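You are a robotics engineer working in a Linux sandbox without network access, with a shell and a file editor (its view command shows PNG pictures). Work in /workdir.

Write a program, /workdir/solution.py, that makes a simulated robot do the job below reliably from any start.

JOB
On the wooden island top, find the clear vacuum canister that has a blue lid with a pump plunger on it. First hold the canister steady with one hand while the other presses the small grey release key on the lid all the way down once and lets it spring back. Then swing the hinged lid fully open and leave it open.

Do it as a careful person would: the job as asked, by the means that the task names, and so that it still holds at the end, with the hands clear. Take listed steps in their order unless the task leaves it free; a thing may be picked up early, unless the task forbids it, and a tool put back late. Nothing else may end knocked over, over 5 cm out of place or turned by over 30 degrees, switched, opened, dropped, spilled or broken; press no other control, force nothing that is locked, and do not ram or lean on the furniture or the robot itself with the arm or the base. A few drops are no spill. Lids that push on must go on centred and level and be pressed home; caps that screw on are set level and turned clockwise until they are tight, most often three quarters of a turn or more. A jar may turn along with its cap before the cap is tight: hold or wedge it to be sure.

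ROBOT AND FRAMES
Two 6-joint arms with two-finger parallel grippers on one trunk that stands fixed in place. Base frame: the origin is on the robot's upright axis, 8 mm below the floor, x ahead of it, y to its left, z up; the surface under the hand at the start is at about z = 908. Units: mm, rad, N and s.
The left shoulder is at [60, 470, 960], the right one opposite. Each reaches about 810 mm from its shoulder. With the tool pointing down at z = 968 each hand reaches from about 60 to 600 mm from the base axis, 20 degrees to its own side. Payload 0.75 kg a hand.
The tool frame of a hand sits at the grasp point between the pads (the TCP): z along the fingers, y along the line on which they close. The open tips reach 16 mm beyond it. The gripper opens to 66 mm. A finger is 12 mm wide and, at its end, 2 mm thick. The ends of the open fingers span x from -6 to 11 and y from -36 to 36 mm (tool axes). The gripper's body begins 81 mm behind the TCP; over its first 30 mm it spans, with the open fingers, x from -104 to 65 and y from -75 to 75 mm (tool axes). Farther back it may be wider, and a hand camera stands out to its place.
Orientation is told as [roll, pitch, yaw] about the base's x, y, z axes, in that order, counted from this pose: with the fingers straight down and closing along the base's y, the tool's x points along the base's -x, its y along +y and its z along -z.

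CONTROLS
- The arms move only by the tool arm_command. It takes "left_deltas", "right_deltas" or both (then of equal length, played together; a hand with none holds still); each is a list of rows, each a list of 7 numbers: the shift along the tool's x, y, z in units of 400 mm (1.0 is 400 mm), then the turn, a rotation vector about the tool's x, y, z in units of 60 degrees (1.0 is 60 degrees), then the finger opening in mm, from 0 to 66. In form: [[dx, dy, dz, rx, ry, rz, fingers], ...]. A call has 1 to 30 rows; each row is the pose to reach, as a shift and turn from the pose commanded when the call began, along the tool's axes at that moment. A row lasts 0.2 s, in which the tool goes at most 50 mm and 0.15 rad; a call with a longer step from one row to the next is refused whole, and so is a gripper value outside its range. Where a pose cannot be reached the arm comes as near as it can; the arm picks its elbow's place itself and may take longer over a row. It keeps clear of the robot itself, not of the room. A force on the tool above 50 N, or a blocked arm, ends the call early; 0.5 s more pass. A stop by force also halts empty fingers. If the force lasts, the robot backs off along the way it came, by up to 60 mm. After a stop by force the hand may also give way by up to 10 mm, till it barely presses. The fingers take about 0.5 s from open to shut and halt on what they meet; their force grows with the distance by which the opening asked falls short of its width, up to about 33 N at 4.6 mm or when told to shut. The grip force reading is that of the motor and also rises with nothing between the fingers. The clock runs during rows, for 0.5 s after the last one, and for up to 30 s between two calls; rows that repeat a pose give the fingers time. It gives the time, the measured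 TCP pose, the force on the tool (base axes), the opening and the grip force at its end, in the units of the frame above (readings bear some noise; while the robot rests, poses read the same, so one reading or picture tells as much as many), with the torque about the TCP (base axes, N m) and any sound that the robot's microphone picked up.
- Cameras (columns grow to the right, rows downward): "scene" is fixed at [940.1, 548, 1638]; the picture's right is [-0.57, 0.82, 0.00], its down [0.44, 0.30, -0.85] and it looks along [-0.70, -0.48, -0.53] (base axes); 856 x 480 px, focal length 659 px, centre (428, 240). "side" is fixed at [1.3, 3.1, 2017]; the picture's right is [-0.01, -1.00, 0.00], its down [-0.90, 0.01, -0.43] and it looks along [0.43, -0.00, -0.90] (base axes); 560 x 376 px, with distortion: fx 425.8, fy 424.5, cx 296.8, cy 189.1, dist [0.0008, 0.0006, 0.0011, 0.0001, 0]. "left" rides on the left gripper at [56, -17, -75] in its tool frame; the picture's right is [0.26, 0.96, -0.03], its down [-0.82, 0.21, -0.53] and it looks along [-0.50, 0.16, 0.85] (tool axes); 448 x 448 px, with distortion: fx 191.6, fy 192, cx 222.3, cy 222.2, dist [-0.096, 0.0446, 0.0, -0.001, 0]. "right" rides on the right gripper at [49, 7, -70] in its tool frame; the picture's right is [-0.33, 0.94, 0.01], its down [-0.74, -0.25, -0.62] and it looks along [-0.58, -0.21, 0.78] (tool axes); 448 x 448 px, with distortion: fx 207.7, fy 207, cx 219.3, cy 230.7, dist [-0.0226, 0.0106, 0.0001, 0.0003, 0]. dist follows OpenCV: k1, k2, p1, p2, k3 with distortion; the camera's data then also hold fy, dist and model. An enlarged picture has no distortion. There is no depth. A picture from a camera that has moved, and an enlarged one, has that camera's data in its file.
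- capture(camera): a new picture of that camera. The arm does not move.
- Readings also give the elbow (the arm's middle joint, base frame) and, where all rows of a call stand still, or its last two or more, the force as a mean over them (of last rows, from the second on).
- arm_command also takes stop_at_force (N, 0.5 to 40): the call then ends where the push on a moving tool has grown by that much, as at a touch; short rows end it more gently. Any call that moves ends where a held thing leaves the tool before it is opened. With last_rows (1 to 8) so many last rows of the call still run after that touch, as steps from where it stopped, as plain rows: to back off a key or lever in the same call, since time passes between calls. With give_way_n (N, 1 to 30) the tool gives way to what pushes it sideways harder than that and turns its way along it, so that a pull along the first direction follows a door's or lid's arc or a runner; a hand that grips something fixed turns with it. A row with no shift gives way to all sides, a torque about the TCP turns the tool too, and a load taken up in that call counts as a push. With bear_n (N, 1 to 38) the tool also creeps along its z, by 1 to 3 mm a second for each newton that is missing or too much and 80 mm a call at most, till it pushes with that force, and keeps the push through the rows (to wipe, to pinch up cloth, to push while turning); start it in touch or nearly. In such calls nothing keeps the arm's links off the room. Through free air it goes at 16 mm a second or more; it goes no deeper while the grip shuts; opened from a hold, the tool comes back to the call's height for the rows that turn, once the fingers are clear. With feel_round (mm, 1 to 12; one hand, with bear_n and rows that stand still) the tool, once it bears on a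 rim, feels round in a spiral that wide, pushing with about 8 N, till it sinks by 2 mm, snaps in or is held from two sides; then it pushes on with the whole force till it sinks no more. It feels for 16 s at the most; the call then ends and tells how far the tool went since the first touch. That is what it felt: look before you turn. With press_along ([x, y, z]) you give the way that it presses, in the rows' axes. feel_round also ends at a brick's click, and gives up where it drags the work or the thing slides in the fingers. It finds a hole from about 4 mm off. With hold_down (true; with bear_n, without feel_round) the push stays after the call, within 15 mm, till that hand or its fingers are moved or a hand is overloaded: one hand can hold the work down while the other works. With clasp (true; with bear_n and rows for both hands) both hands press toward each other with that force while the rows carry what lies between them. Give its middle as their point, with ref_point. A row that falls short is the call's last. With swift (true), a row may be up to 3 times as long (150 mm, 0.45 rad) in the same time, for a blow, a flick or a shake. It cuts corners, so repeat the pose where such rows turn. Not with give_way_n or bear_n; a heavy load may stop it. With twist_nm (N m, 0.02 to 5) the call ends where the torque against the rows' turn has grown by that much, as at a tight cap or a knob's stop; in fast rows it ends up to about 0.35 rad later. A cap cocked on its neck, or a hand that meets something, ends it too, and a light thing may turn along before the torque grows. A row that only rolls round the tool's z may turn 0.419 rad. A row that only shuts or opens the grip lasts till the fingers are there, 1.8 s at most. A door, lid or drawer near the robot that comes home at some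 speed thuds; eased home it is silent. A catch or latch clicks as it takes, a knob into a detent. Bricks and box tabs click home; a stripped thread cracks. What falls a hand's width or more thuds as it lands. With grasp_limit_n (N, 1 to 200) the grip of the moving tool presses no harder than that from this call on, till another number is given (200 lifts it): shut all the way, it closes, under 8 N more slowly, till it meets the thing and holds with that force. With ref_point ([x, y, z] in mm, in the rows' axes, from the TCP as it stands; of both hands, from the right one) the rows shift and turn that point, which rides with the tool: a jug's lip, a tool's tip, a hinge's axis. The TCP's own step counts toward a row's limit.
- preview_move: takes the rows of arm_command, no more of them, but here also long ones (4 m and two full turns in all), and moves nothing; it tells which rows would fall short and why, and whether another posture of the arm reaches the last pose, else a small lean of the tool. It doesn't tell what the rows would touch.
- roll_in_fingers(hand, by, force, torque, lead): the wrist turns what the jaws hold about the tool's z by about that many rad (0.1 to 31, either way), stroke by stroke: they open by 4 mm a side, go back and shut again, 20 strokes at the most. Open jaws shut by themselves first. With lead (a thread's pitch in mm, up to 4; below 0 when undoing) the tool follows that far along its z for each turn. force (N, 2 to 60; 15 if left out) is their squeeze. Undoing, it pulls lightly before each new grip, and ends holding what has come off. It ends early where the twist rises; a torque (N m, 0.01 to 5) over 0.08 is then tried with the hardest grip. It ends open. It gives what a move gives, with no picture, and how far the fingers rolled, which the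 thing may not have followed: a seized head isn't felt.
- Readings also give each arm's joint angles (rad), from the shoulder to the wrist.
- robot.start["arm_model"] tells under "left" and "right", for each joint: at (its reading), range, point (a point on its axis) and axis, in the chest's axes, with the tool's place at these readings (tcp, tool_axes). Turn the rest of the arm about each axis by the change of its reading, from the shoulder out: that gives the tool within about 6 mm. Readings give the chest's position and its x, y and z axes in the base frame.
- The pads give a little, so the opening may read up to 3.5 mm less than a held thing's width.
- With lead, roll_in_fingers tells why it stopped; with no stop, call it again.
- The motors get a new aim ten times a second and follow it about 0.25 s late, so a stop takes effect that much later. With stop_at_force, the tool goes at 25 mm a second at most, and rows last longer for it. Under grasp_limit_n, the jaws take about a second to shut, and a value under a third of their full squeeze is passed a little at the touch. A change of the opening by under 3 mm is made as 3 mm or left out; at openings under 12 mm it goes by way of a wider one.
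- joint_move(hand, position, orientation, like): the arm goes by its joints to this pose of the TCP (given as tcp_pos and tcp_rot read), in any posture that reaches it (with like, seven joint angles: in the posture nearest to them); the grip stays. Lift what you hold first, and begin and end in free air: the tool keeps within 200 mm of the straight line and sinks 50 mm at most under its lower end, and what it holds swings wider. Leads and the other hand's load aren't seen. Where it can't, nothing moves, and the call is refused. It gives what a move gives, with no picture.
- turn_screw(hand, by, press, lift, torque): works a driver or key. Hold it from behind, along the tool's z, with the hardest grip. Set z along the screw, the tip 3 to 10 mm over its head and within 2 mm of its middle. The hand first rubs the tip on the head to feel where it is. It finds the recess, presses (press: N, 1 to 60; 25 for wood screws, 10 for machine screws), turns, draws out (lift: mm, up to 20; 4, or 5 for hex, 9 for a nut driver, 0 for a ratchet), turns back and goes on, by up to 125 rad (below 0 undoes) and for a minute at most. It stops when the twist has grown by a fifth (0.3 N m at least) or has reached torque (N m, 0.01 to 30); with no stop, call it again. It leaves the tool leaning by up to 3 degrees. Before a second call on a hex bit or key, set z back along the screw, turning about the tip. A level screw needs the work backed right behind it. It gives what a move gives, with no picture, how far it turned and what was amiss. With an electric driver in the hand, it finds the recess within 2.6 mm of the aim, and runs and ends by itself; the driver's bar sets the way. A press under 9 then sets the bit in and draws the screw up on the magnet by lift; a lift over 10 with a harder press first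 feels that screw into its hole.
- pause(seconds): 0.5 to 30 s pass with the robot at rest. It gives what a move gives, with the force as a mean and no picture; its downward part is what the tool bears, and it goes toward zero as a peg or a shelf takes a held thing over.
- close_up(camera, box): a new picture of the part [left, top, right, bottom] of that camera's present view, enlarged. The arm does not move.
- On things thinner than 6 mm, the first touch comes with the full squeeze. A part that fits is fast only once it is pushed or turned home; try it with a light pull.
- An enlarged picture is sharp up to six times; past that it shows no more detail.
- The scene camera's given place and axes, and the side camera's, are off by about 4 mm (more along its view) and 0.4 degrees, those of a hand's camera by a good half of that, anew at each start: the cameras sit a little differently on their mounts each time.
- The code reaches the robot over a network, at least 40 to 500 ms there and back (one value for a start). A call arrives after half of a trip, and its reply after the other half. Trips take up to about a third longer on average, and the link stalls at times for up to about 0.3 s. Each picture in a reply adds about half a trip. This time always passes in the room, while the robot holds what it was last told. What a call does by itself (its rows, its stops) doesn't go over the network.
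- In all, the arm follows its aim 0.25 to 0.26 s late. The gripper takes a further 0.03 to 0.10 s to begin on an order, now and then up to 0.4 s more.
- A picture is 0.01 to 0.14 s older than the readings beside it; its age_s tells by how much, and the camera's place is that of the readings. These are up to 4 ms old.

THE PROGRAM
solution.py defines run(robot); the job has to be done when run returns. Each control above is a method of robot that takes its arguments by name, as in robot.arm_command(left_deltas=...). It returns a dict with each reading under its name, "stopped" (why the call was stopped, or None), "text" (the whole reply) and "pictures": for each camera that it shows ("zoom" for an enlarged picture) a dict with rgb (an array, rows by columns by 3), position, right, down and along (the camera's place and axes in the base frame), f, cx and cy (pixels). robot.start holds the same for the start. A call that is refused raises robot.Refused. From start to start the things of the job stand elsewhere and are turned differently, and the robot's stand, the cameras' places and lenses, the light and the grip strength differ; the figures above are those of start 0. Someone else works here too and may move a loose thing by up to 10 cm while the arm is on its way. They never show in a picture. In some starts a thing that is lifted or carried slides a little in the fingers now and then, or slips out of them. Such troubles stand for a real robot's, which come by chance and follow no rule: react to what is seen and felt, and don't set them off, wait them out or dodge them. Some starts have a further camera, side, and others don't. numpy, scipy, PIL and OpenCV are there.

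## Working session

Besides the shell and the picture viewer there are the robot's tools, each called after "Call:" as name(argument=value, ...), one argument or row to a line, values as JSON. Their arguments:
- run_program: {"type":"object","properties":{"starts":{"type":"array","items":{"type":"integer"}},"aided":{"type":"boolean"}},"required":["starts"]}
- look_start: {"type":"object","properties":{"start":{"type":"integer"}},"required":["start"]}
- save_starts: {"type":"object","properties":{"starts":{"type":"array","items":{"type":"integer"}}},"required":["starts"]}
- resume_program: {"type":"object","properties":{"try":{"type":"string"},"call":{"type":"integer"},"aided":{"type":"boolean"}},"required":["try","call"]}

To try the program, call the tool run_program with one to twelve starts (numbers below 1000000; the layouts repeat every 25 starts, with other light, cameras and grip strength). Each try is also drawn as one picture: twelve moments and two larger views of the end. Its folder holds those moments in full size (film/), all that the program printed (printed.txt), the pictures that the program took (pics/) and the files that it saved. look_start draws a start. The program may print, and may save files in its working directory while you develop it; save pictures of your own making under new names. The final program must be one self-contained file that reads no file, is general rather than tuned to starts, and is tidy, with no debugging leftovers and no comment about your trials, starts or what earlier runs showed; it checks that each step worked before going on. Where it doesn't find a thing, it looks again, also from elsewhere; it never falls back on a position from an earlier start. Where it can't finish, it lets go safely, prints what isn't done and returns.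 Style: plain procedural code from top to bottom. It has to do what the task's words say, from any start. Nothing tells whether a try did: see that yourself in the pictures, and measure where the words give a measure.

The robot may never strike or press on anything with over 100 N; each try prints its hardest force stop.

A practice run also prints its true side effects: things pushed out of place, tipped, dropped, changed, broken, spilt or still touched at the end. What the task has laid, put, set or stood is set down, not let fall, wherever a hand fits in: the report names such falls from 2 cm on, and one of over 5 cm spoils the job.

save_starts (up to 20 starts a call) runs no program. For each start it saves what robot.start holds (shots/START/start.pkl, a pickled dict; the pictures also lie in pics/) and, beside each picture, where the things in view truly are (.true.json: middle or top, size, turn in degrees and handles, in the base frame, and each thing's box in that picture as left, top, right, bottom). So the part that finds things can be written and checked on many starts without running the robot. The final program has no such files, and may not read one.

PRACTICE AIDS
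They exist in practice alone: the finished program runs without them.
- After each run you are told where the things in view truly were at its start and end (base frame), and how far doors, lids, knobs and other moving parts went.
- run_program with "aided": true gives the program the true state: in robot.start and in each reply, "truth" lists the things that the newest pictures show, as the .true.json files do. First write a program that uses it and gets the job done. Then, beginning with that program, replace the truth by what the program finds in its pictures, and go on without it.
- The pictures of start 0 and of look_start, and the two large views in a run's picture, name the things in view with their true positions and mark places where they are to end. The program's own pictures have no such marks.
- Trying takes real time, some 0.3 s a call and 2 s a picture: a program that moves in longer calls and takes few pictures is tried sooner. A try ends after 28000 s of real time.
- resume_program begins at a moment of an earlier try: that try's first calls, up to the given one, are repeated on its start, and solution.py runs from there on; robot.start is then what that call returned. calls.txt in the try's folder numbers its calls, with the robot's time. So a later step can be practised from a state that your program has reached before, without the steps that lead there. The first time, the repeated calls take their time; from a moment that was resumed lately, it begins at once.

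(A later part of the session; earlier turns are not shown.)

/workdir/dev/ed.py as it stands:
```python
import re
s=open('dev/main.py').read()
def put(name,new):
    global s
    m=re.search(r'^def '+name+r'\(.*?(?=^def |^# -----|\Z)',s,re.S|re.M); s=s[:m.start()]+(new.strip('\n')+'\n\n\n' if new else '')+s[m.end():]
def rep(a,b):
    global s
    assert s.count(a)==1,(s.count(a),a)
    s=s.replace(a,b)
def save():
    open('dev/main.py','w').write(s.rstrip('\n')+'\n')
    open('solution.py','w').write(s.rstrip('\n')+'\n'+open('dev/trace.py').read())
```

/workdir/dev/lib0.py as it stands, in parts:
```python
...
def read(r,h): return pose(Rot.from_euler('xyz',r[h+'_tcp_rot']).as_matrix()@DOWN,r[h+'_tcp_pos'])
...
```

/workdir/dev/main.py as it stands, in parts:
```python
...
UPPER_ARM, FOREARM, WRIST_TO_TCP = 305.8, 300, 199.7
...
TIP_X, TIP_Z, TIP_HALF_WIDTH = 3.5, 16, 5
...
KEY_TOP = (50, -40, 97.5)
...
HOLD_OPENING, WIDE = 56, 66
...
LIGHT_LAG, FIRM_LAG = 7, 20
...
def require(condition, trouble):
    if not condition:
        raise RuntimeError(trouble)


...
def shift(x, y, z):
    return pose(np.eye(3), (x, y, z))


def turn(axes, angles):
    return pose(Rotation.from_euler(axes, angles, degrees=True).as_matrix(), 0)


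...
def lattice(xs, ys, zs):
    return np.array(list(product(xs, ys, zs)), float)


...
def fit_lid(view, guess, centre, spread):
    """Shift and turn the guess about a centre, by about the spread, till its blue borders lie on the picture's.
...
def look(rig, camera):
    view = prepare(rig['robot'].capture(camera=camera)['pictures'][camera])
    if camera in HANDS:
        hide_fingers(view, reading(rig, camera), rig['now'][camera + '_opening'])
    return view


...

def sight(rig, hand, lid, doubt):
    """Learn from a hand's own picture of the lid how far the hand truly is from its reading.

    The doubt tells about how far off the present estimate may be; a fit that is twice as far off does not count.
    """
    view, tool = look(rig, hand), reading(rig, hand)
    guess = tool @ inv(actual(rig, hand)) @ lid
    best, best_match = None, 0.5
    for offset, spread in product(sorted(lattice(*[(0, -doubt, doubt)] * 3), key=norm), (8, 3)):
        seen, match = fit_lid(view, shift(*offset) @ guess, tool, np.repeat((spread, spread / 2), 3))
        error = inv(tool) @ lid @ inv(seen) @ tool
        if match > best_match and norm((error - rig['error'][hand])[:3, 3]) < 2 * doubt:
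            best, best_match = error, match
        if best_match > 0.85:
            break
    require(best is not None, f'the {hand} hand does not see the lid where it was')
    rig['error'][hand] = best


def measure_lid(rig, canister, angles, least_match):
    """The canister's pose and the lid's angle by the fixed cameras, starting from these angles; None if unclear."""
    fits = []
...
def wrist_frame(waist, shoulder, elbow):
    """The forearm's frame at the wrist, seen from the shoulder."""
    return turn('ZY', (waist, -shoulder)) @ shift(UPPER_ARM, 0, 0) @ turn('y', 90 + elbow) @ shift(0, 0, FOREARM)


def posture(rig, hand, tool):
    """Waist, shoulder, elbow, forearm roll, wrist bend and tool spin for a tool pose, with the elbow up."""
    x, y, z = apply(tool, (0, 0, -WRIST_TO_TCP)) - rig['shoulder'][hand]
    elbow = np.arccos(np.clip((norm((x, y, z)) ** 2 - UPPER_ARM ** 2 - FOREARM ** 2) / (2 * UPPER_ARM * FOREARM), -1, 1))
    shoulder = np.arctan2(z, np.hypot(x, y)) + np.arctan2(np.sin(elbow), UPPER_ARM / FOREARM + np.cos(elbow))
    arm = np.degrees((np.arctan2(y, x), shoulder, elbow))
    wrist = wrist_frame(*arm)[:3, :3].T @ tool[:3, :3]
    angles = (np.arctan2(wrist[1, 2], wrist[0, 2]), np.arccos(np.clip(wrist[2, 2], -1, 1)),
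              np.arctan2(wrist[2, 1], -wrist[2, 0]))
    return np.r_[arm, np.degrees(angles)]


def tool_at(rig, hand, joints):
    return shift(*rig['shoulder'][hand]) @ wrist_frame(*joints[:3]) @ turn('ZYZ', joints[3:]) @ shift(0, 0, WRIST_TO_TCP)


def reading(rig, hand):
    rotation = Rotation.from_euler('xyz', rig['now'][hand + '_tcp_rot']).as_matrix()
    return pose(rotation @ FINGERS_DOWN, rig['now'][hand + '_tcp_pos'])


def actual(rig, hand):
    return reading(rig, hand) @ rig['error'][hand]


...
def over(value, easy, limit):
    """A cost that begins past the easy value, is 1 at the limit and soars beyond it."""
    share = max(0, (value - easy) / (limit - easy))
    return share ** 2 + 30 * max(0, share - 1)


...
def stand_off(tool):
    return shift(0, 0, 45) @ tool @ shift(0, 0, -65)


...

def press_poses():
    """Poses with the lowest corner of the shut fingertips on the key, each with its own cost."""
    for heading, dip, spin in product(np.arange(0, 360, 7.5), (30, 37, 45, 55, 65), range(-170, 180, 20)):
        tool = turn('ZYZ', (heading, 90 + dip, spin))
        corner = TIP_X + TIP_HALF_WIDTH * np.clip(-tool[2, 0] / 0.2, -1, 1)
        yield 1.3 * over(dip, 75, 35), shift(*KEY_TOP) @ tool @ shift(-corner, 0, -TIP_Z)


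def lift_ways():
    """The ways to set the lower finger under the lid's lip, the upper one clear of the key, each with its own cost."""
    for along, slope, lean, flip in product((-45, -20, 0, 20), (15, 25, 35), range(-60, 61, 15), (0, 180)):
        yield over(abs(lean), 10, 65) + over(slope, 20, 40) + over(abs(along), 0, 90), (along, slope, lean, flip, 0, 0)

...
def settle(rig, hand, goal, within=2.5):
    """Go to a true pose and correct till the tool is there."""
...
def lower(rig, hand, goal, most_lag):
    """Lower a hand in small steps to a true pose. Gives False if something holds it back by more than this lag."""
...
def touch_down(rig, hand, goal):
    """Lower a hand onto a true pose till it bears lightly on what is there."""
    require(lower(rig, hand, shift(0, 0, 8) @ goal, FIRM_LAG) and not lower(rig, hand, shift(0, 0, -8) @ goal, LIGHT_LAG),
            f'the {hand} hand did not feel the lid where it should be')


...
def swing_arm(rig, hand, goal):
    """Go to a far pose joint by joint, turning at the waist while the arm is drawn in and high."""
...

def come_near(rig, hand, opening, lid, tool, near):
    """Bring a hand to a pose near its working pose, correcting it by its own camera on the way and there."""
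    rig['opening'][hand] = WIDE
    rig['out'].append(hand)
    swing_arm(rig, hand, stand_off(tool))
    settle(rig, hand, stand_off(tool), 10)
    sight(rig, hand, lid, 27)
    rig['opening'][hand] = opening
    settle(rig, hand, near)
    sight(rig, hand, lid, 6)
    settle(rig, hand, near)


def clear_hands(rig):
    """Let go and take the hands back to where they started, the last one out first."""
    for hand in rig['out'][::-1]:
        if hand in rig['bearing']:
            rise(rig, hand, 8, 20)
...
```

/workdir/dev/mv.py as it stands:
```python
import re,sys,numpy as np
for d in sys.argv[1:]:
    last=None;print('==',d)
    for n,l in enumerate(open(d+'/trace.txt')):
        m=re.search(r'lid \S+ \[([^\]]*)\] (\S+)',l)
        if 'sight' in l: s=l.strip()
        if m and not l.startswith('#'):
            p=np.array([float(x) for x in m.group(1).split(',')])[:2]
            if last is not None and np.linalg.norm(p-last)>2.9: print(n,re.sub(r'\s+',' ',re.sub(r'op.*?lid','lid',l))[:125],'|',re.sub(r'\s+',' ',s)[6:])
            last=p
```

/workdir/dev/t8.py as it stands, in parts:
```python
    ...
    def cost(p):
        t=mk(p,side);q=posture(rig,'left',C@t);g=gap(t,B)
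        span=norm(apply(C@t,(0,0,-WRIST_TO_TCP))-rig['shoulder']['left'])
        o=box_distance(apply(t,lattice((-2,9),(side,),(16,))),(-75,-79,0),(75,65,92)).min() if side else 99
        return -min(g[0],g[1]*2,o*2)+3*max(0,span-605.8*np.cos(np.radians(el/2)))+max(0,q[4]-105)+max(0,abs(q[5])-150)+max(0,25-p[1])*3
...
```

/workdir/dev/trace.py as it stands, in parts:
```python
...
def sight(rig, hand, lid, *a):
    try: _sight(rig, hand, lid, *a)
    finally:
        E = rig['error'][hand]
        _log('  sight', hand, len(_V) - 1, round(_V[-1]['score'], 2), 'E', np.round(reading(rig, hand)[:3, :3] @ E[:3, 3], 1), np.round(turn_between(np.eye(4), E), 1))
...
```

```bash
cd /workdir && python3 dev/mv.py runs/01[89]_start* runs/02[0-4]_start* 2>&1 | grep -v -i tap | cut -c1-170 | head -50
```

```text
== runs/018_start10
134 147.0 l follow<swing_ 2 [ 43.5 89.1 206.3] [ 43.5 88.6 271.8] F [-16 18 -1] lid 100.0 [516.0, 12.0, 938.0] -156.0 0  | left True 0.87 E [-9. -1.9 10.6] [ 0.3 0.6 -1. 
== runs/018_start11
118 156.3 l follow<swing_ 2 [-45.6 88.8 207.4] [-45.7 116.9 267.2] F [-4 1 3] lid 100.0 [484.0, 27.0, 945.0] -61.0 0  | left True 0.65 E [1.5 2.2 1.4] [-0.9 0.1 4.6]
== runs/018_start12
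414 455.7 r move_b<settle<lower_ 7 [-42.2 -76.5 72. ] [-45.5 -49.7 132. ] F [2 1 7] lid -0.0 [467.0, -39.0, 940.0] 15.0 0 {'stops | right True 0.93 E [-9.4 1.1 14.8] [-0.
== runs/018_start14
== runs/018_start15
94 123.5 r move_b<weigh_<g 1 [-44.4 -67.3 97.7] [-43.4 -47.6 160.6] F [ 2 0 -8] lid 0.0 [478.0, -4.0, 943.0] -28.0 0  | right True 0.9 E [-11.6 6.3 -4.7] [ 3.7 -0.3 -6.1]
169 205.8 l follow<swing_ 2 [-46.1 88.2 204.4] [-46.2 126.2 258.2] F [ 7 -19 3] lid 100.0 [478.0, 8.0, 943.0] -34.0 0  | left True 0.75 E [-5.5 2.4 8.6] [1.7 0.9 0.3]
== runs/018_start33
121 145.1 l move_b<lower_<swing_ 2 [ 42.5 -72.3 100.1] [ 39.8 -52.8 163.2] F [ 13 -13 -12] lid 0.0 [467.0, -41.0, 943.0] 170.0 10 | left True 0.8 E [ 9.9 3.6 31.4] [4.2 0
123 148.6 l move_b<settle<lower_ 8 [ 42.3 -74.3 75.1] [ 45.3 -59.6 138.8] F [ 1 -1 6] lid -0.0 [472.0, -46.0, 933.0] 171.0 0  | left True 0.8 E [ 9.9 3.6 31.4] [4.2 0.2 0
151 184.4 l follow<settle<lower_ 2 [ 46.3 -76.5 85.4] [ 47.7 -49.6 145.8] F [2 0 3] lid 0.0 [473.0, -41.0, 937.0] 169.0 4  | left True 0.88 E [ 7. 0.4 28.9] [ 3.1 0.9 -0.
152 186.1 l move_b<settle<lower_ 5 [ 42. -74.3 74.1] [ 43.9 -48.5 134.3] F [3 0 6] lid -0.0 [476.0, -45.0, 933.0] 169.0 0  | left True 0.88 E [ 7. 0.4 28.9] [ 3.1 0.9 -0.
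226 272.7 l follow<swing_ 1 [ 42.5 79.3 206. ] [ 42.3 78.9 271.5] F [-11 19 -1] lid 100.0 [473.0, -49.0, 933.0] 171.0 0  | left True 0.8 E [ 8.4 4.1 32.5] [4. 0.3 0.4]
227 273.8 l follow<swing_ 2 [ 42.7 88.2 205.3] [ 42.7 87.8 270.8] F [-12 20 -2] lid 100.0 [468.0, -54.0, 933.0] 174.0 0  | left True 0.8 E [ 8.4 4.1 32.5] [4. 0.3 0.4]
== runs/019_start11
== runs/019_start15
== runs/020_start12
== runs/020_start14
113 192.4 r clear_ 6 [ -92.2 -115.8 139.7] [-89.9 -87.9 199.3] F [ 0 3 -17] lid 0.1 [410.0, -16.0, 980.0] 56.0 36  | right 15 0.97 E [ 10.3 -15.4 33.2] [-1.9 -3.8 6.7]
114 197.1 r swing_<clear_ 18 [-482.4 -329.1 208.7] [-436. -283. 211.6] F [ 2 0 -9] lid -0.0 [452.0, -70.0, 949.0] 61.0 0  | right 15 0.97 E [ 10.3 -15.4 33.2] [-1.9 -3.8 
== runs/020_start15
124 172.2 r carry_<swing_ 5 [-43.4 87.3 205.8] [-43.9 87.3 271.7] F [-18 -17 -3] lid 100.0 [476.0, -8.0, 943.0] -27.0 0  | right 19 0.75 E [-11.9 6.2 -3. ] [ 4.2 -0.9 -5.
== runs/020_start18
61 93.2 l settle<swing_ 1 [-46.8 -71.1 52.3] [-46.9 -32.8 106.1] F [ 4 -10 2] lid -0.0 [528.0, 211.0, 935.0] 12.0 0  | left 11 0.77 E [-6.4 3.5 6.5] [ 0.4 7.4 -2. ]
== runs/021_start16
== runs/021_start19
84 119.0 r rise<clear_ 6 [ 45.1 -74.2 105.9] [ 44.2 -45.9 165.5] F [ 0 -4 -12] lid 0.0 [529.0, 11.0, 946.0] -140.0 12  | right 11 0.77 E [-8.9 5.4 9.3] [-0.4 -1.9 -3.4]
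104 151.2 l rise<clear_ 6 [-45.9 -70.1 80.8] [-44.9 -41.7 140.4] F [ 0 -1 -15] lid 0.0 [528.0, 14.0, 935.0] -136.0 2  | left 15 0.76 E [-7.3 0.7 10.6] [-0.1 0.6 2.9]
105 153.0 l rise<clear_ 5 [-45.8 -70.1 100.4] [-44.7 -41.7 160. ] F [ -1 -3 -14] lid 0.0 [526.0, 19.0, 944.0] -134.0 10  | left 15 0.76 E [-7.3 0.7 10.6] [-0.1 0.6 2.9]
106 155.0 l clear_ 6 [ -63.1 -129.1 188.7] [ -62.3 -102.4 248.9] F [ -1 -1 -10] lid -0.0 [525.0, 28.0, 933.0] -134.0 0  | left 15 0.76 E [-7.3 0.7 10.6] [-0.1 0.6 2.9]
== runs/021_start20
103 151.6 r rise<clear_ 5 [ -0.8 -70.4 98.8] [ 1. -41.5 158.2] F [ 3 2 -14] lid 0.1 [457.0, -17.0, 948.0] -52.0 8  | right 15 0.86 E [ 7.4 -22.4 14.8] [-1.9 3.2 4. ]
104 153.6 r clear_ 6 [ -18. -131.1 186.3] [ -16.4 -104.5 246.8] F [ 0 -1 -7] lid 10.5 [351.0, -77.0, 939.0] -64.0 0  | right 15 0.86 E [ 7.4 -22.4 14.8] [-1.9 3.2 4. ]
124 190.5 r carry_<swing_ 3 [ -0.9 78.8 204.7] [ -0.8 90.6 269.7] F [ -9 -14 -2] lid 100.0 [359.0, -72.0, 939.0] -65.0 0  | right 23 0.8 E [ 6. -18.9 12.9] [-2.5 4.3 2.6]
== runs/021_start22
== runs/021_start23
94 112.7 l carry_<swing_ 7 [ -1.8 90.5 206.1] [ -1.5 90.3 271.8] F [-16 17 -1] lid 100.0 [529.0, 25.0, 950.0] -159.0 0  | left 11 0.8 E [ 8.3 3.8 26.4] [ 3.6 0.3 -2.1]
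== runs/021_start24
8 11.1 r settle<come_n 2 [40.3 74.2 58. ] [ 40.5 41.9 104.1] F [-12 -11 2] lid -0.0 [485.0, -53.0, 932.0] 178.0 0  | right 5 0.75 E [-14.9 -14.3 18.9] [0.3 0.7 0.2]
94 111.2 l rise<clear_ 5 [ 46.6 -69. 104. ] [ 45.3 -39.3 162.9] F [ 2 -1 -15] lid 0.1 [484.0, -41.0, 944.0] 172.0 12  | left 11 0.8 E [-1.9 -0.9 12.2] [-0.6 -0.5 -6.5]
95 113.0 l clear_ 6 [ 64.9 -127.4 192.5] [ 64.9 -99.3 252.2] F [ 0 -1 -9] lid -0.0 [487.0, 60.0, 932.0] 148.0 0  | left 11 0.8 E [-1.9 -0.9 12.2] [-0.6 -0.5 -6.5]
== runs/021_start26
89 100.9 l rise<clear_ 5 [ 45.6 -69.9 103. ] [ 45.4 -39.6 161.6] F [ 0 -2 -16] lid 0.0 [437.0, -44.0, 957.0] -174.0 13  | left 11 0.87 E [-8.4 0.1 16.2] [ 0.9 -2.2 -1.3]
90 102.7 l clear_ 6 [ 45.1 -130.9 191.7] [ 45. -102.5 251.2] F [-2 -1 -9] lid -0.0 [422.0, 39.0, 943.0] 166.0 0  | left 11 0.87 E [-8.4 0.1 16.2] [ 0.9 -2.2 -1.3]
353 380.6 l lower<set_li 1 [ 46.8 -71.8 79.6] [ 45.3 -43.3 139. ] F [ 7 -6 -1] lid 0.0 [434.0, 59.0, 945.0] 163.0 2  | left 55 0.85 E [-9.4 1.3 16.1] [-0.4 -2. -1.3]
361 388.5 l rise<clear_ 5 [ 46.5 -72.9 97.3] [ 44.9 -44. 156.5] F [ 0 -2 -16] lid 0.0 [434.0, 64.0, 953.0] 161.0 10  | left 55 0.85 E [-9.4 1.3 16.1] [-0.4 -2. -1.3]
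362 390.3 l clear_ 6 [ 79. -124.4 177.3] [ 79. -96.6 237. ] F [-1 -2 -9] lid -0.0 [440.0, 167.0, 943.0] 146.0 0  | left 55 0.85 E [-9.4 1.3 16.1] [-0.4 -2. -1.3]
```

```bash
cd /workdir && python3 - <<'E'
exec(open('dev/ed.py').read())
put('sight','''
def sight(rig, hand, lid, doubt):
    """Learn from a hand's own picture of the lid how far the hand truly is from its reading; False if it can't.

    The doubt tells about how far off the present estimate may be; a fit that is twice as far off does not count.
    """
    view, tool = look(rig, hand), reading(rig, hand)
    guess = tool @ inv(actual(rig, hand)) @ lid
    fits = []
    for offset, spread in product(sorted(lattice(*[(0, -doubt, doubt)] * 3), key=norm), (8, 3)):
        seen, match = fit_lid(view, shift(*offset) @ guess, tool, np.repeat((spread, spread / 2), 3))
        error = inv(tool) @ lid @ inv(seen) @ tool
        jump = norm((error - rig['error'][hand])[:3, 3]) / doubt
        if match > 0.5 and jump < 2:
            fits.append((match - jump / 20, error))
            if match > 0.85:
                break
    if fits:
        rig['error'][hand] = max(fits, key=lambda fit: fit[0])[1]
    return bool(fits)
''')
put('come_near','''
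def come_near(rig, hand, opening, lid, tool, near):
    """Bring a hand to a pose near its working pose, correcting it by its own camera on the way and there.

    Shut fingers may hide the lid from the second look; then the first correction stands.
    """
    unseen = f'the {hand} hand does not see the lid where it was'
    rig['opening'][hand] = WIDE
    rig['out'].append(hand)
    swing_arm(rig, hand, stand_off(tool))
    settle(rig, hand, stand_off(tool), 10)
    require(sight(rig, hand, lid, 27), unseen)
    rig['opening'][hand] = opening
    settle(rig, hand, near)
    require(sight(rig, hand, lid, 6) or opening == 0, unseen)
    settle(rig, hand, near)
''')
put('press_poses','''
def press_poses():
    """Poses with the lowest corner of the shut fingertips on the key, each with its own cost.

    The fingers stay side by side: a thin tip that lies flat on the key could lodge in it.
    """
    for heading, dip, spin in product(np.arange(0, 360, 7.5), (30, 37, 45, 55, 65), range(-170, 180, 20)):
        tool = turn('ZYZ', (heading, 90 + dip, spin))
        corner = TIP_X + TIP_HALF_WIDTH * np.clip(-tool[2, 0] / 0.2, -1, 1)
        if abs(tool[2, 1]) < 0.5:
            yield 1.3 * over(dip, 75, 35), shift(*KEY_TOP) @ tool @ shift(-corner, 0, -TIP_Z)
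''')
rep('''    elbow = np.arccos(np.clip((norm((x, y, z)) ** 2 - UPPER_ARM ** 2 - FOREARM ** 2) / (2 * UPPER_ARM * FOREARM), -1, 1))
''','''    stretch = (norm((x, y, z)) ** 2 - UPPER_ARM ** 2 - FOREARM ** 2) / (2 * UPPER_ARM * FOREARM)
    elbow = np.arccos(np.clip(stretch, -1, 1))
''')
rep('''    return shift(*rig['shoulder'][hand]) @ wrist_frame(*joints[:3]) @ turn('ZYZ', joints[3:]) @ shift(0, 0, WRIST_TO_TCP)
''','''    wrist = shift(*rig['shoulder'][hand]) @ wrist_frame(*joints[:3])
    return wrist @ turn('ZYZ', joints[3:]) @ shift(0, 0, WRIST_TO_TCP)
''')
rep('''    require(lower(rig, hand, shift(0, 0, 8) @ goal, FIRM_LAG) and not lower(rig, hand, shift(0, 0, -8) @ goal, LIGHT_LAG),
''','''    above, below = shift(0, 0, 8) @ goal, shift(0, 0, -8) @ goal
    require(lower(rig, hand, above, FIRM_LAG) and not lower(rig, hand, below, LIGHT_LAG),
''')
save()
E
awk 'length>120' dev/main.py; OMP_NUM_THREADS=1 python3 dev/t9.py 25
```

```text
0 [474.  55.] 1.9 l [112.  55. -10.] gap (41, 48, 130) path 104 41 hands 79 elbow 77 69 blind 0.00 0.18 5s
1 [442. -52.] 1.7 l [128.  55.  10.] gap (44, 48, 130) path 106 44 hands 105 elbow 59 51 blind 0.00 0.27 6s
2 [516.  55.] 2.5 r [165.  45.  10.] gap (60, 47, 112) path 120 60 hands 100 elbow 57 57 blind 0.09 0.18 5s
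3 [481.  16.] 2.3 r [172.  55.  10.] gap (40, 54, 130) path 103 40 hands 114 elbow 62 55 blind 0.09 0.36 4s
4 [500.  36.] 1.5 l [128.  55.  10.] gap (44, 48, 130) path 106 44 hands 105 elbow 72 65 blind 0.00 0.27 5s
5 [501.  32.] 2.2 r [ 98.  45. 150.] gap (44, 42, 102) path 113 44 hands 100 elbow 56 55 blind 0.00 0.18 5s
6 [466.  83.] 2.1 l [ 90.  55. -10.] gap (33, 49, 130) path 92 33 hands 77 elbow 84 76 blind 0.09 0.45 5s
7 [ 470. -106.] 2.2 l [142.  45. -10.] gap (64, 41, 112) path 123 64 hands 103 elbow 56 55 blind 0.00 0.18 6s
8 [474. -54.] 1.9 l [135.  55.  10.] gap (45, 48, 130) path 108 45 hands 87 elbow 58 51 blind 0.00 0.27 6s
9 [436. -33.] 2.2 r [ 90.  45. 150.] gap (40, 42, 102) path 108 40 hands 86 elbow 84 81 blind 0.00 0.27 6s
10 [515.  23.] 1.9 l [112.  55. -10.] gap (41, 48, 130) path 104 41 hands 79 elbow 65 58 blind 0.00 0.18 5s
11 [478.  18.] 2.3 r [128.  45. -10.] gap (62, 40, 112) path 122 62 hands 91 elbow 66 62 blind 0.00 0.27 5s
12 [475. -59.] 4.5 r [ 53.  37. -30.] gap (31, 20, 97) path 83 31 hands 109 elbow 60 58 blind 0.36 0.55 4s
13 [449.  -8.] 3.7 r [ 60.  37. -30.] gap (38, 25, 97) path 91 38 hands 87 elbow 68 68 blind 0.27 0.55 4s
14 [396.  74.] 4.4 l [-135.   37.   10.] gap (36, 24, 98) path 86 36 hands 106 elbow 73 67 blind 0.18 0.55 6s
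15 [476. -13.] 2.3 r [ 98.  45. 150.] gap (44, 42, 102) path 113 44 hands 107 elbow 65 61 blind 0.00 0.27 5s
16 [453. 112.] 1.2 l [128.  55.  10.] gap (44, 48, 130) path 97 44 hands 84 elbow 88 78 blind 0.00 0.18 5s
17 [448.  14.] 2.9 r [ 75.  45. 150.] gap (30, 38, 102) path 97 30 hands 91 elbow 61 58 blind 0.18 0.45 5s
18 [529. 207.] 17.2 l [-105.   30.  170.] gap (24, 15, 57) path 66 21 hands 136 elbow 44 33 blind 0.55 0.55 5s
19 [530.  14.] 3.0 l [75. 45. 10.] gap (37, 41, 112) path 94 36 hands 74 elbow 66 65 blind 0.09 0.18 5s
20 [460. -18.] 1.7 r [113.  55. -30.] gap (40, 47, 129) path 104 40 hands 111 elbow 70 62 blind 0.00 0.27 5s
21 [451. -51.] 4.2 r [ 60.  37. -30.] gap (38, 25, 97) path 91 38 hands 109 elbow 64 60 blind 0.36 0.45 4s
22 [500. -73.] 2.6 r [165.  55.  10.] gap (43, 53, 130) path 106 43 hands 97 elbow 74 66 blind 0.00 0.18 6s
23 [523.  35.] 2.2 l [120.  55. -10.] gap (43, 48, 130) path 107 43 hands 91 elbow 63 55 blind 0.00 0.36 4s
24 [485. -60.] 1.9 l [135.  55. -10.] gap (46, 47, 130) path 109 46 hands 87 elbow 53 46 blind 0.00 0.18 3s
```

Call:
run_program(
  starts=[43,68,93,58,73,71],
  aided=true,
)

```text
start 43: the program ran to its end; ended at 121 s after 46 calls; force stops 0; side effects: vacuum box lid was not taken as far as it goes; picture: runs/029_start43/film.png
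truly, at the start (base frame, mm): vacuum canister middle [529.0, 207.0, 935.0], turned 13.0 degrees; vacuum release key middle [586.0, 179.0, 990.0], slid to -0.0 (shut 0.0, open 3.0); vacuum canister lid middle [530.0, 201.0, 983.0], turned to -0.0 degrees (shut 0.0, open 100.0); vacuum pump plunger middle [529.0, 207.0, 1082.0], slid to -0.0 (shut 0.0, open 40.0)
truly, at the end (base frame, mm): vacuum canister middle [529.0, 207.0, 935.0], turned 13.0 degrees; vacuum release key middle [586.0, 179.0, 990.0], slid to -0.0 (shut 0.0, open 3.0); vacuum canister lid middle [530.0, 201.0, 983.0], turned to -0.0 degrees (shut 0.0, open 100.0); vacuum pump plunger middle [529.0, 207.0, 1082.0], slid to -0.0 (shut 0.0, open 40.0)
truly, parts that move: vacuum release key slides from 0 (shut) to 3 (open) mm: -0 at the start, -0 to -0 on the way, -0 at the end; vacuum canister lid turns from 0 (shut) to 100 (open) degrees: -0 at the start, -0 to -0 on the way, -0 at the end; vacuum pump plunger slides from 0 (shut) to 40 (open) mm: -0 at the start, -0 to -0 on the way, -0 at the end; island left drawer slides from 0 (shut) to 300 (open) mm: 0 at the start, 0 to 0 on the way, 0 at the end
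This step did not work: the right hand does not see the lid where it was
This step did not work: the right hand does not see the lid where it was
This step did not work: the right hand does not see the lid where it was
This step did not work: the right hand does not see the lid where it was
This step did not work: the right hand does not see the lid where it was
This step did not work: the right hand does not see the lid where it was
Not done: the key is not pressed and the lid is not open.

start 68: the program ran to its end; ended at 120 s after 47 calls; force stops 0; side effects: vacuum box lid was not taken as far as it goes; picture: runs/029_start68/film.png
truly, at the start (base frame, mm): vacuum canister middle [529.0, 207.0, 935.0], turned 13.0 degrees; vacuum release key middle [586.0, 179.0, 990.0], slid to -0.0 (shut 0.0, open 3.0); vacuum canister lid middle [530.0, 201.0, 983.0], turned to -0.0 degrees (shut 0.0, open 100.0); vacuum pump plunger middle [529.0, 207.0, 1082.0], slid to -0.0 (shut 0.0, open 40.0)
truly, at the end (base frame, mm): vacuum canister middle [529.0, 207.0, 935.0], turned 13.0 degrees; vacuum release key middle [586.0, 179.0, 990.0], slid to -0.0 (shut 0.0, open 3.0); vacuum canister lid middle [530.0, 201.0, 983.0], turned to -0.0 degrees (shut 0.0, open 100.0); vacuum pump plunger middle [529.0, 207.0, 1082.0], slid to -0.0 (shut 0.0, open 40.0)
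truly, parts that move: vacuum release key slides from 0 (shut) to 3 (open) mm: -0 at the start, -0 to -0 on the way, -0 at the end; vacuum canister lid turns from 0 (shut) to 100 (open) degrees: -0 at the start, -0 to -0 on the way, -0 at the end; vacuum pump plunger slides from 0 (shut) to 40 (open) mm: -0 at the start, -0 to -0 on the way, -0 at the end; island left drawer slides from 0 (shut) to 300 (open) mm: 0 at the start, 0 to 0 on the way, 0 at the end
This step did not work: the right hand does not see the lid where it was
This step did not work: the right hand does not see the lid where it was
This step did not work: the right hand does not see the lid where it was
This step did not work: the right hand does not see the lid where it was
This step did not work: the right hand does not see the lid where it was
This step did not work: the right hand does not see the lid where it was
Not done: the key is not pressed and the lid is not open.

start 93: the program ran to its end; ended at 120 s after 48 calls; force stops 0; side effects: vacuum box lid was not taken as far as it goes; picture: runs/029_start93/film.png
truly, at the start (base frame, mm): vacuum canister middle [529.0, 207.0, 935.0], turned 13.0 degrees; vacuum release key middle [586.0, 179.0, 990.0], slid to -0.0 (shut 0.0, open 3.0); vacuum canister lid middle [530.0, 201.0, 983.0], turned to -0.0 degrees (shut 0.0, open 100.0); vacuum pump plunger middle [529.0, 207.0, 1082.0], slid to -0.0 (shut 0.0, open 40.0)
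truly, at the end (base frame, mm): vacuum canister middle [529.0, 207.0, 935.0], turned 13.0 degrees; vacuum release key middle [586.0, 179.0, 990.0], slid to -0.0 (shut 0.0, open 3.0); vacuum canister lid middle [530.0, 201.0, 983.0], turned to -0.0 degrees (shut 0.0, open 100.0); vacuum pump plunger middle [529.0, 207.0, 1082.0], slid to -0.0 (shut 0.0, open 40.0)
truly, parts that move: vacuum release key slides from 0 (shut) to 3 (open) mm: -0 at the start, -0 to -0 on the way, -0 at the end; vacuum canister lid turns from 0 (shut) to 100 (open) degrees: -0 at the start, -0 to -0 on the way, -0 at the end; vacuum pump plunger slides from 0 (shut) to 40 (open) mm: -0 at the start, -0 to -0 on the way, -0 at the end; island left drawer slides from 0 (shut) to 300 (open) mm: 0 at the start, 0 to 0 on the way, 0 at the end
This step did not work: the right hand does not see the lid where it was
This step did not work: the right hand does not see the lid where it was
This step did not work: the right hand does not see the lid where it was
This step did not work: the right hand does not see the lid where it was
This step did not work: the right hand does not see the lid where it was
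This step did not work: the right hand does not see the lid where it was
Not done: the key is not pressed and the lid is not open.

start 58: the program ran to its end; ended at 102 s after 46 calls; force stops 0; side effects: vacuum box lid was not taken as far as it goes; picture: runs/029_start58/film.png
truly, at the start (base frame, mm): vacuum canister middle [474.0, -54.0, 933.0], turned 171.0 degrees; vacuum release key middle [431.0, -6.0, 988.0], slid to -0.0 (shut 0.0, open 3.0); vacuum canister lid middle [475.0, -48.0, 981.0], turned to -0.0 degrees (shut 0.0, open 100.0); green shaker lid middle [694.0, -409.0, 1084.0], turned -87.0 degrees; green shaker bottle middle [694.0, -409.0, 975.0], turned -87.0 degrees
truly, at the end (base frame, mm): vacuum canister middle [474.0, -54.0, 933.0], turned 171.0 degrees; vacuum release key middle [431.0, -6.0, 988.0], slid to -0.0 (shut 0.0, open 3.0); vacuum canister lid middle [475.0, -48.0, 981.0], turned to -0.0 degrees (shut 0.0, open 100.0); green shaker lid middle [694.0, -409.0, 1084.0], turned -87.0 degrees; green shaker bottle middle [694.0, -409.0, 975.0], turned -87.0 degrees
truly, parts that move: vacuum release key slides from 0 (shut) to 3 (open) mm: -0 at the start, -0 to -0 on the way, -0 at the end; vacuum canister lid turns from 0 (shut) to 100 (open) degrees: -0 at the start, -0 to -0 on the way, -0 at the end; vacuum pump plunger slides from 0 (shut) to 40 (open) mm: -0 at the start, -0 to -0 on the way, -0 at the end; island left drawer slides from 0 (shut) to 300 (open) mm: 0 at the start, 0 to 0 on the way, 0 at the end
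This step did not work: the right hand does not see the lid where it was
This step did not work: the right hand does not see the lid where it was
This step did not work: the right hand does not see the lid where it was
This step did not work: the right hand does not see the lid where it was
This step did not work: the right hand does not see the lid where it was
This step did not work: the right hand does not see the lid where it was
Not done: the key is not pressed and the lid is not open.

start 73: the program ran to its end; ended at 94 s after 46 calls; force stops 0; side effects: vacuum box lid was not taken as far as it goes; picture: runs/029_start73/film.png
truly, at the start (base frame, mm): vacuum canister middle [523.0, 35.0, 950.0], turned -159.0 degrees; vacuum release key middle [462.0, 54.0, 1005.0], slid to -0.0 (shut 0.0, open 3.0); vacuum canister lid middle [521.0, 41.0, 998.0], turned to -0.0 degrees (shut 0.0, open 100.0); green shaker lid middle [682.0, -401.0, 1101.0], turned -86.0 degrees; green shaker bottle middle [682.0, -401.0, 992.0], turned -86.0 degrees
truly, at the end (base frame, mm): vacuum canister middle [523.0, 35.0, 950.0], turned -159.0 degrees; vacuum release key middle [462.0, 54.0, 1005.0], slid to -0.0 (shut 0.0, open 3.0); vacuum canister lid middle [521.0, 41.0, 998.0], turned to -0.0 degrees (shut 0.0, open 100.0); green shaker lid middle [682.0, -401.0, 1101.0], turned -86.0 degrees; green shaker bottle middle [682.0, -401.0, 992.0], turned -86.0 degrees
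truly, parts that move: vacuum release key slides from 0 (shut) to 3 (open) mm: -0 at the start, -0 to -0 on the way, -0 at the end; vacuum canister lid turns from 0 (shut) to 100 (open) degrees: -0 at the start, -0 to -0 on the way, -0 at the end; vacuum pump plunger slides from 0 (shut) to 40 (open) mm: -0 at the start, -0 to -0 on the way, -0 at the end; island left drawer slides from 0 (shut) to 300 (open) mm: 0 at the start, 0 to 0 on the way, 0 at the end
This step did not work: the right hand does not see the lid where it was
This step did not work: the right hand does not see the lid where it was
This step did not work: the right hand does not see the lid where it was
This step did not work: the right hand does not see the lid where it was
This step did not work: the right hand does not see the lid where it was
This step did not work: the right hand does not see the lid where it was
Not done: the key is not pressed and the lid is not open.

start 71: the program ran to its end; ended at 104 s after 46 calls; force stops 0; side effects: vacuum box lid was not taken as far as it goes; picture: runs/029_start71/film.png
truly, at the start (base frame, mm): vacuum canister middle [451.0, -51.0, 947.0], turned 21.0 degrees; vacuum release key middle [512.0, -70.0, 1002.0], slid to -0.0 (shut 0.0, open 3.0); vacuum canister lid middle [453.0, -57.0, 995.0], turned to -0.0 degrees (shut 0.0, open 100.0); green shaker lid middle [659.0, -653.0, 1099.0], turned -87.0 degrees; powder scoop middle [650.0, -514.0, 915.0], turned -82.0 degrees; green shaker bottle middle [659.0, -653.0, 990.0], turned -87.0 degrees
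truly, at the end (base frame, mm): vacuum canister middle [451.0, -51.0, 947.0], turned 21.0 degrees; vacuum release key middle [512.0, -70.0, 1002.0], slid to -0.0 (shut 0.0, open 3.0); vacuum canister lid middle [453.0, -57.0, 995.0], turned to -0.0 degrees (shut 0.0, open 100.0); green shaker lid middle [659.0, -653.0, 1099.0], turned -87.0 degrees; powder scoop middle [650.0, -514.0, 915.0], turned -82.0 degrees; green shaker bottle middle [659.0, -653.0, 990.0], turned -87.0 degrees
truly, parts that move: vacuum release key slides from 0 (shut) to 3 (open) mm: -0 at the start, -0 to -0 on the way, -0 at the end; vacuum canister lid turns from 0 (shut) to 100 (open) degrees: -0 at the start, -0 to -0 on the way, -0 at the end; vacuum pump plunger slides from 0 (shut) to 40 (open) mm: -0 at the start, -0 to -0 on the way, -0 at the end
This step did not work: the left hand does not see the lid where it was
This step did not work: the left hand does not see the lid where it was
This step did not work: the left hand does not see the lid where it was
This step did not work: the left hand does not see the lid where it was
This step did not work: the left hand does not see the lid where it was
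This step did not work: the left hand does not see the lid where it was
Not done: the key is not pressed and the lid is not open.
```

```bash
cd /workdir && sed -i 's/    try: _sight(rig, hand, lid, \*a)/    try: return _sight(rig, hand, lid, *a)/' dev/trace.py && grep -n "_sight(" dev/trace.py && python3 -c "
exec(open('dev/ed.py').read()); save()"
```

```text
35:    try: return _sight(rig, hand, lid, *a)
```

Call:
run_program(
  starts=[43,68,93,58,73,71],
  aided=true,
)

```text
start 43: the program ran to its end; ended at 356 s after 241 calls; force stops 0; side effects: none; picture: runs/030_start43/film.png
truly, at the start (base frame, mm): vacuum canister middle [529.0, 207.0, 935.0], turned 13.0 degrees; vacuum release key middle [586.0, 179.0, 990.0], slid to -0.0 (shut 0.0, open 3.0); vacuum canister lid middle [530.0, 201.0, 983.0], turned to -0.0 degrees (shut 0.0, open 100.0); vacuum pump plunger middle [529.0, 207.0, 1082.0], slid to -0.0 (shut 0.0, open 40.0)
truly, at the end (base frame, mm): vacuum canister middle [522.0, 213.0, 935.0], turned 8.0 degrees; vacuum release key middle [558.0, 313.0, 1085.0], slid to -0.0 (shut 0.0, open 3.0); vacuum canister lid middle [510.0, 293.0, 1053.0], turned to 100.0 degrees (shut 0.0, open 100.0); vacuum pump plunger middle [496.0, 389.0, 1030.0], slid to -0.0 (shut 0.0, open 40.0)
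truly, parts that move: vacuum release key slides from 0 (shut) to 3 (open) mm: -0 at the start, -0 to 2.9 on the way, -0 at the end; vacuum canister lid turns from 0 (shut) to 100 (open) degrees: -0 at the start, -0 to 100 on the way, 100 at the end; vacuum pump plunger slides from 0 (shut) to 40 (open) mm: -0 at the start, -0 to -0 on the way, -0 at the end; island left drawer slides from 0 (shut) to 300 (open) mm: 0 at the start, 0 to 0 on the way, 0 at the end
This step did not work: the left hand did not feel the lid where it should be
The lid is still in its catch, so its lip gets a tap.
The lid is still in its catch, so its lip gets a tap.
Done: the key was pressed and the lid stands open by 98 degrees.

start 68: the program ran to its end; ended at 233 s after 155 calls; force stops 0; side effects: none; picture: runs/030_start68/film.png
truly, at the start (base frame, mm): vacuum canister middle [529.0, 207.0, 935.0], turned 13.0 degrees; vacuum release key middle [586.0, 179.0, 990.0], slid to -0.0 (shut 0.0, open 3.0); vacuum canister lid middle [530.0, 201.0, 983.0], turned to -0.0 degrees (shut 0.0, open 100.0); vacuum pump plunger middle [529.0, 207.0, 1082.0], slid to -0.0 (shut 0.0, open 40.0)
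truly, at the end (base frame, mm): vacuum canister middle [519.0, 221.0, 935.0], turned 11.0 degrees; vacuum release key middle [550.0, 324.0, 1085.0], slid to -0.0 (shut 0.0, open 3.0); vacuum canister lid middle [504.0, 302.0, 1053.0], turned to 100.0 degrees (shut 0.0, open 100.0); vacuum pump plunger middle [485.0, 396.0, 1029.0], slid to -0.0 (shut 0.0, open 40.0)
truly, parts that move: vacuum release key slides from 0 (shut) to 3 (open) mm: -0 at the start, -0 to 3 on the way, -0 at the end; vacuum canister lid turns from 0 (shut) to 100 (open) degrees: -0 at the start, -0 to 100 on the way, 100 at the end; vacuum pump plunger slides from 0 (shut) to 40 (open) mm: -0 at the start, -0 to -0 on the way, -0 at the end; island left drawer slides from 0 (shut) to 300 (open) mm: 0 at the start, 0 to 0 on the way, 0 at the end
This step did not work: the lid has slipped off the finger
The lid is still in its catch, so its lip gets a tap.
The lid is still in its catch, so its lip gets a tap.
Done: the key was pressed and the lid stands open by 99 degrees.

start 93: the program ran to its end; ended at 407 s after 302 calls; force stops 0; side effects: vacuum box tipped; vacuum box was pushed out of place; vacuum box lid was not taken as far as it goes; picture: runs/030_start93/film.png
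truly, at the start (base frame, mm): vacuum canister middle [529.0, 207.0, 935.0], turned 13.0 degrees; vacuum release key middle [586.0, 179.0, 990.0], slid to -0.0 (shut 0.0, open 3.0); vacuum canister lid middle [530.0, 201.0, 983.0], turned to -0.0 degrees (shut 0.0, open 100.0); vacuum pump plunger middle [529.0, 207.0, 1082.0], slid to -0.0 (shut 0.0, open 40.0)
truly, at the end (base frame, mm): vacuum canister middle [530.0, 175.0, 961.0], turned 65.0 degrees; vacuum release key middle [497.0, 245.0, 1002.0], slid to -0.0 (shut 0.0, open 3.0); vacuum canister lid middle [483.0, 196.0, 968.0], turned to 2.6 degrees (shut 0.0, open 100.0); vacuum pump plunger middle [393.0, 238.0, 960.0], slid to -0.0 (shut 0.0, open 40.0)
truly, parts that move: vacuum release key slides from 0 (shut) to 3 (open) mm: -0 at the start, -0 to 3 on the way, -0 at the end; vacuum canister lid turns from 0 (shut) to 100 (open) degrees: -0 at the start, -0 to 9 on the way, 2.6 at the end; vacuum pump plunger slides from 0 (shut) to 40 (open) mm: -0 at the start, -0 to -0 on the way, -0 at the end; island left drawer slides from 0 (shut) to 300 (open) mm: 0 at the start, 0 to 0 on the way, 0 at the end
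The lid is still in its catch, so its lip gets a tap.
The lid is still in its catch, so its lip gets a tap.
The lid is still in its catch, so its lip gets a tap.
This step did not work: the canister is nowhere to be seen
This step did not work: the canister is nowhere to be seen
This step did not work: the canister is nowhere to be seen
This step did not work: the canister is nowhere to be seen
This step did not work: the canister is nowhere to be seen
This step did not work: the canister is nowhere to be seen
Not done: the lid was not seen fully open.

start 58: the program ran to its end; ended at 130 s after 98 calls; force stops 0; side effects: none; picture: runs/030_start58/film.png
truly, at the start (base frame, mm): vacuum canister middle [474.0, -54.0, 933.0], turned 171.0 degrees; vacuum release key middle [431.0, -6.0, 988.0], slid to -0.0 (shut 0.0, open 3.0); vacuum canister lid middle [475.0, -48.0, 981.0], turned to -0.0 degrees (shut 0.0, open 100.0); green shaker lid middle [694.0, -409.0, 1084.0], turned -87.0 degrees; green shaker bottle middle [694.0, -409.0, 975.0], turned -87.0 degrees
truly, at the end (base frame, mm): vacuum canister middle [475.0, -56.0, 933.0], turned 171.0 degrees; vacuum release key middle [411.0, -141.0, 1083.0], slid to -0.0 (shut 0.0, open 3.0); vacuum canister lid middle [463.0, -136.0, 1050.0], turned to 100.0 degrees (shut 0.0, open 100.0); vacuum pump plunger middle [448.0, -232.0, 1027.0], slid to -0.0 (shut 0.0, open 40.0); green shaker lid middle [694.0, -409.0, 1084.0], turned -87.0 degrees; green shaker bottle middle [694.0, -409.0, 975.0], turned -87.0 degrees
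truly, parts that move: vacuum release key slides from 0 (shut) to 3 (open) mm: -0 at the start, -0 to 3 on the way, -0 at the end; vacuum canister lid turns from 0 (shut) to 100 (open) degrees: -0 at the start, -0 to 100 on the way, 100 at the end; vacuum pump plunger slides from 0 (shut) to 40 (open) mm: -0 at the start, -0 to -0 on the way, -0 at the end; island left drawer slides from 0 (shut) to 300 (open) mm: 0 at the start, 0 to 0 on the way, 0 at the end
Done: the key was pressed and the lid stands open by 100 degrees.

start 73: the program ran to its end; ended at 119 s after 97 calls; force stops 0; side effects: none; picture: runs/030_start73/film.png
truly, at the start (base frame, mm): vacuum canister middle [523.0, 35.0, 950.0], turned -159.0 degrees; vacuum release key middle [462.0, 54.0, 1005.0], slid to -0.0 (shut 0.0, open 3.0); vacuum canister lid middle [521.0, 41.0, 998.0], turned to -0.0 degrees (shut 0.0, open 100.0); green shaker lid middle [682.0, -401.0, 1101.0], turned -86.0 degrees; green shaker bottle middle [682.0, -401.0, 992.0], turned -86.0 degrees
truly, at the end (base frame, mm): vacuum canister middle [527.0, 28.0, 950.0], turned -158.0 degrees; vacuum release key middle [516.0, -79.0, 1100.0], slid to -0.0 (shut 0.0, open 3.0); vacuum canister lid middle [558.0, -48.0, 1067.0], turned to 100.0 degrees (shut 0.0, open 100.0); green shaker lid middle [682.0, -401.0, 1101.0], turned -86.0 degrees; green shaker bottle middle [682.0, -401.0, 992.0], turned -86.0 degrees
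truly, parts that move: vacuum release key slides from 0 (shut) to 3 (open) mm: -0 at the start, -0 to 3 on the way, -0 at the end; vacuum canister lid turns from 0 (shut) to 100 (open) degrees: -0 at the start, -0 to 100 on the way, 100 at the end; vacuum pump plunger slides from 0 (shut) to 40 (open) mm: -0 at the start, -0 to -0 on the way, -0 at the end; island left drawer slides from 0 (shut) to 300 (open) mm: 0 at the start, 0 to 0 on the way, 0 at the end
Done: the key was pressed and the lid stands open by 100 degrees.

start 71: the program ran to its end; ended at 128 s after 108 calls; force stops 0; side effects: none; picture: runs/030_start71/film.png
truly, at the start (base frame, mm): vacuum canister middle [451.0, -51.0, 947.0], turned 21.0 degrees; vacuum release key middle [512.0, -70.0, 1002.0], slid to -0.0 (shut 0.0, open 3.0); vacuum canister lid middle [453.0, -57.0, 995.0], turned to -0.0 degrees (shut 0.0, open 100.0); green shaker lid middle [659.0, -653.0, 1099.0], turned -87.0 degrees; powder scoop middle [650.0, -514.0, 915.0], turned -82.0 degrees; green shaker bottle middle [659.0, -653.0, 990.0], turned -87.0 degrees
truly, at the end (base frame, mm): vacuum canister middle [447.0, -47.0, 947.0], turned 18.0 degrees; vacuum release key middle [465.0, 59.0, 1097.0], slid to -0.0 (shut 0.0, open 3.0); vacuum canister lid middle [422.0, 31.0, 1065.0], turned to 100.0 degrees (shut 0.0, open 100.0); vacuum pump plunger middle [391.0, 123.0, 1042.0], slid to -0.0 (shut 0.0, open 40.0); green shaker lid middle [659.0, -653.0, 1099.0], turned -87.0 degrees; powder scoop middle [650.0, -514.0, 915.0], turned -82.0 degrees; green shaker bottle middle [659.0, -653.0, 990.0], turned -87.0 degrees
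truly, parts that move: vacuum release key slides from 0 (shut) to 3 (open) mm: -0 at the start, -0 to 3 on the way, -0 at the end; vacuum canister lid turns from 0 (shut) to 100 (open) degrees: -0 at the start, -0 to 100 on the way, 100 at the end; vacuum pump plunger slides from 0 (shut) to 40 (open) mm: -0 at the start, -0 to -0 on the way, -0 at the end; island left drawer slides from 0 (shut) to 300 (open) mm: 0 at the start, 0 to 0 on the way, 0 at the end
Done: the key was pressed and the lid stands open by 100 degrees.
```

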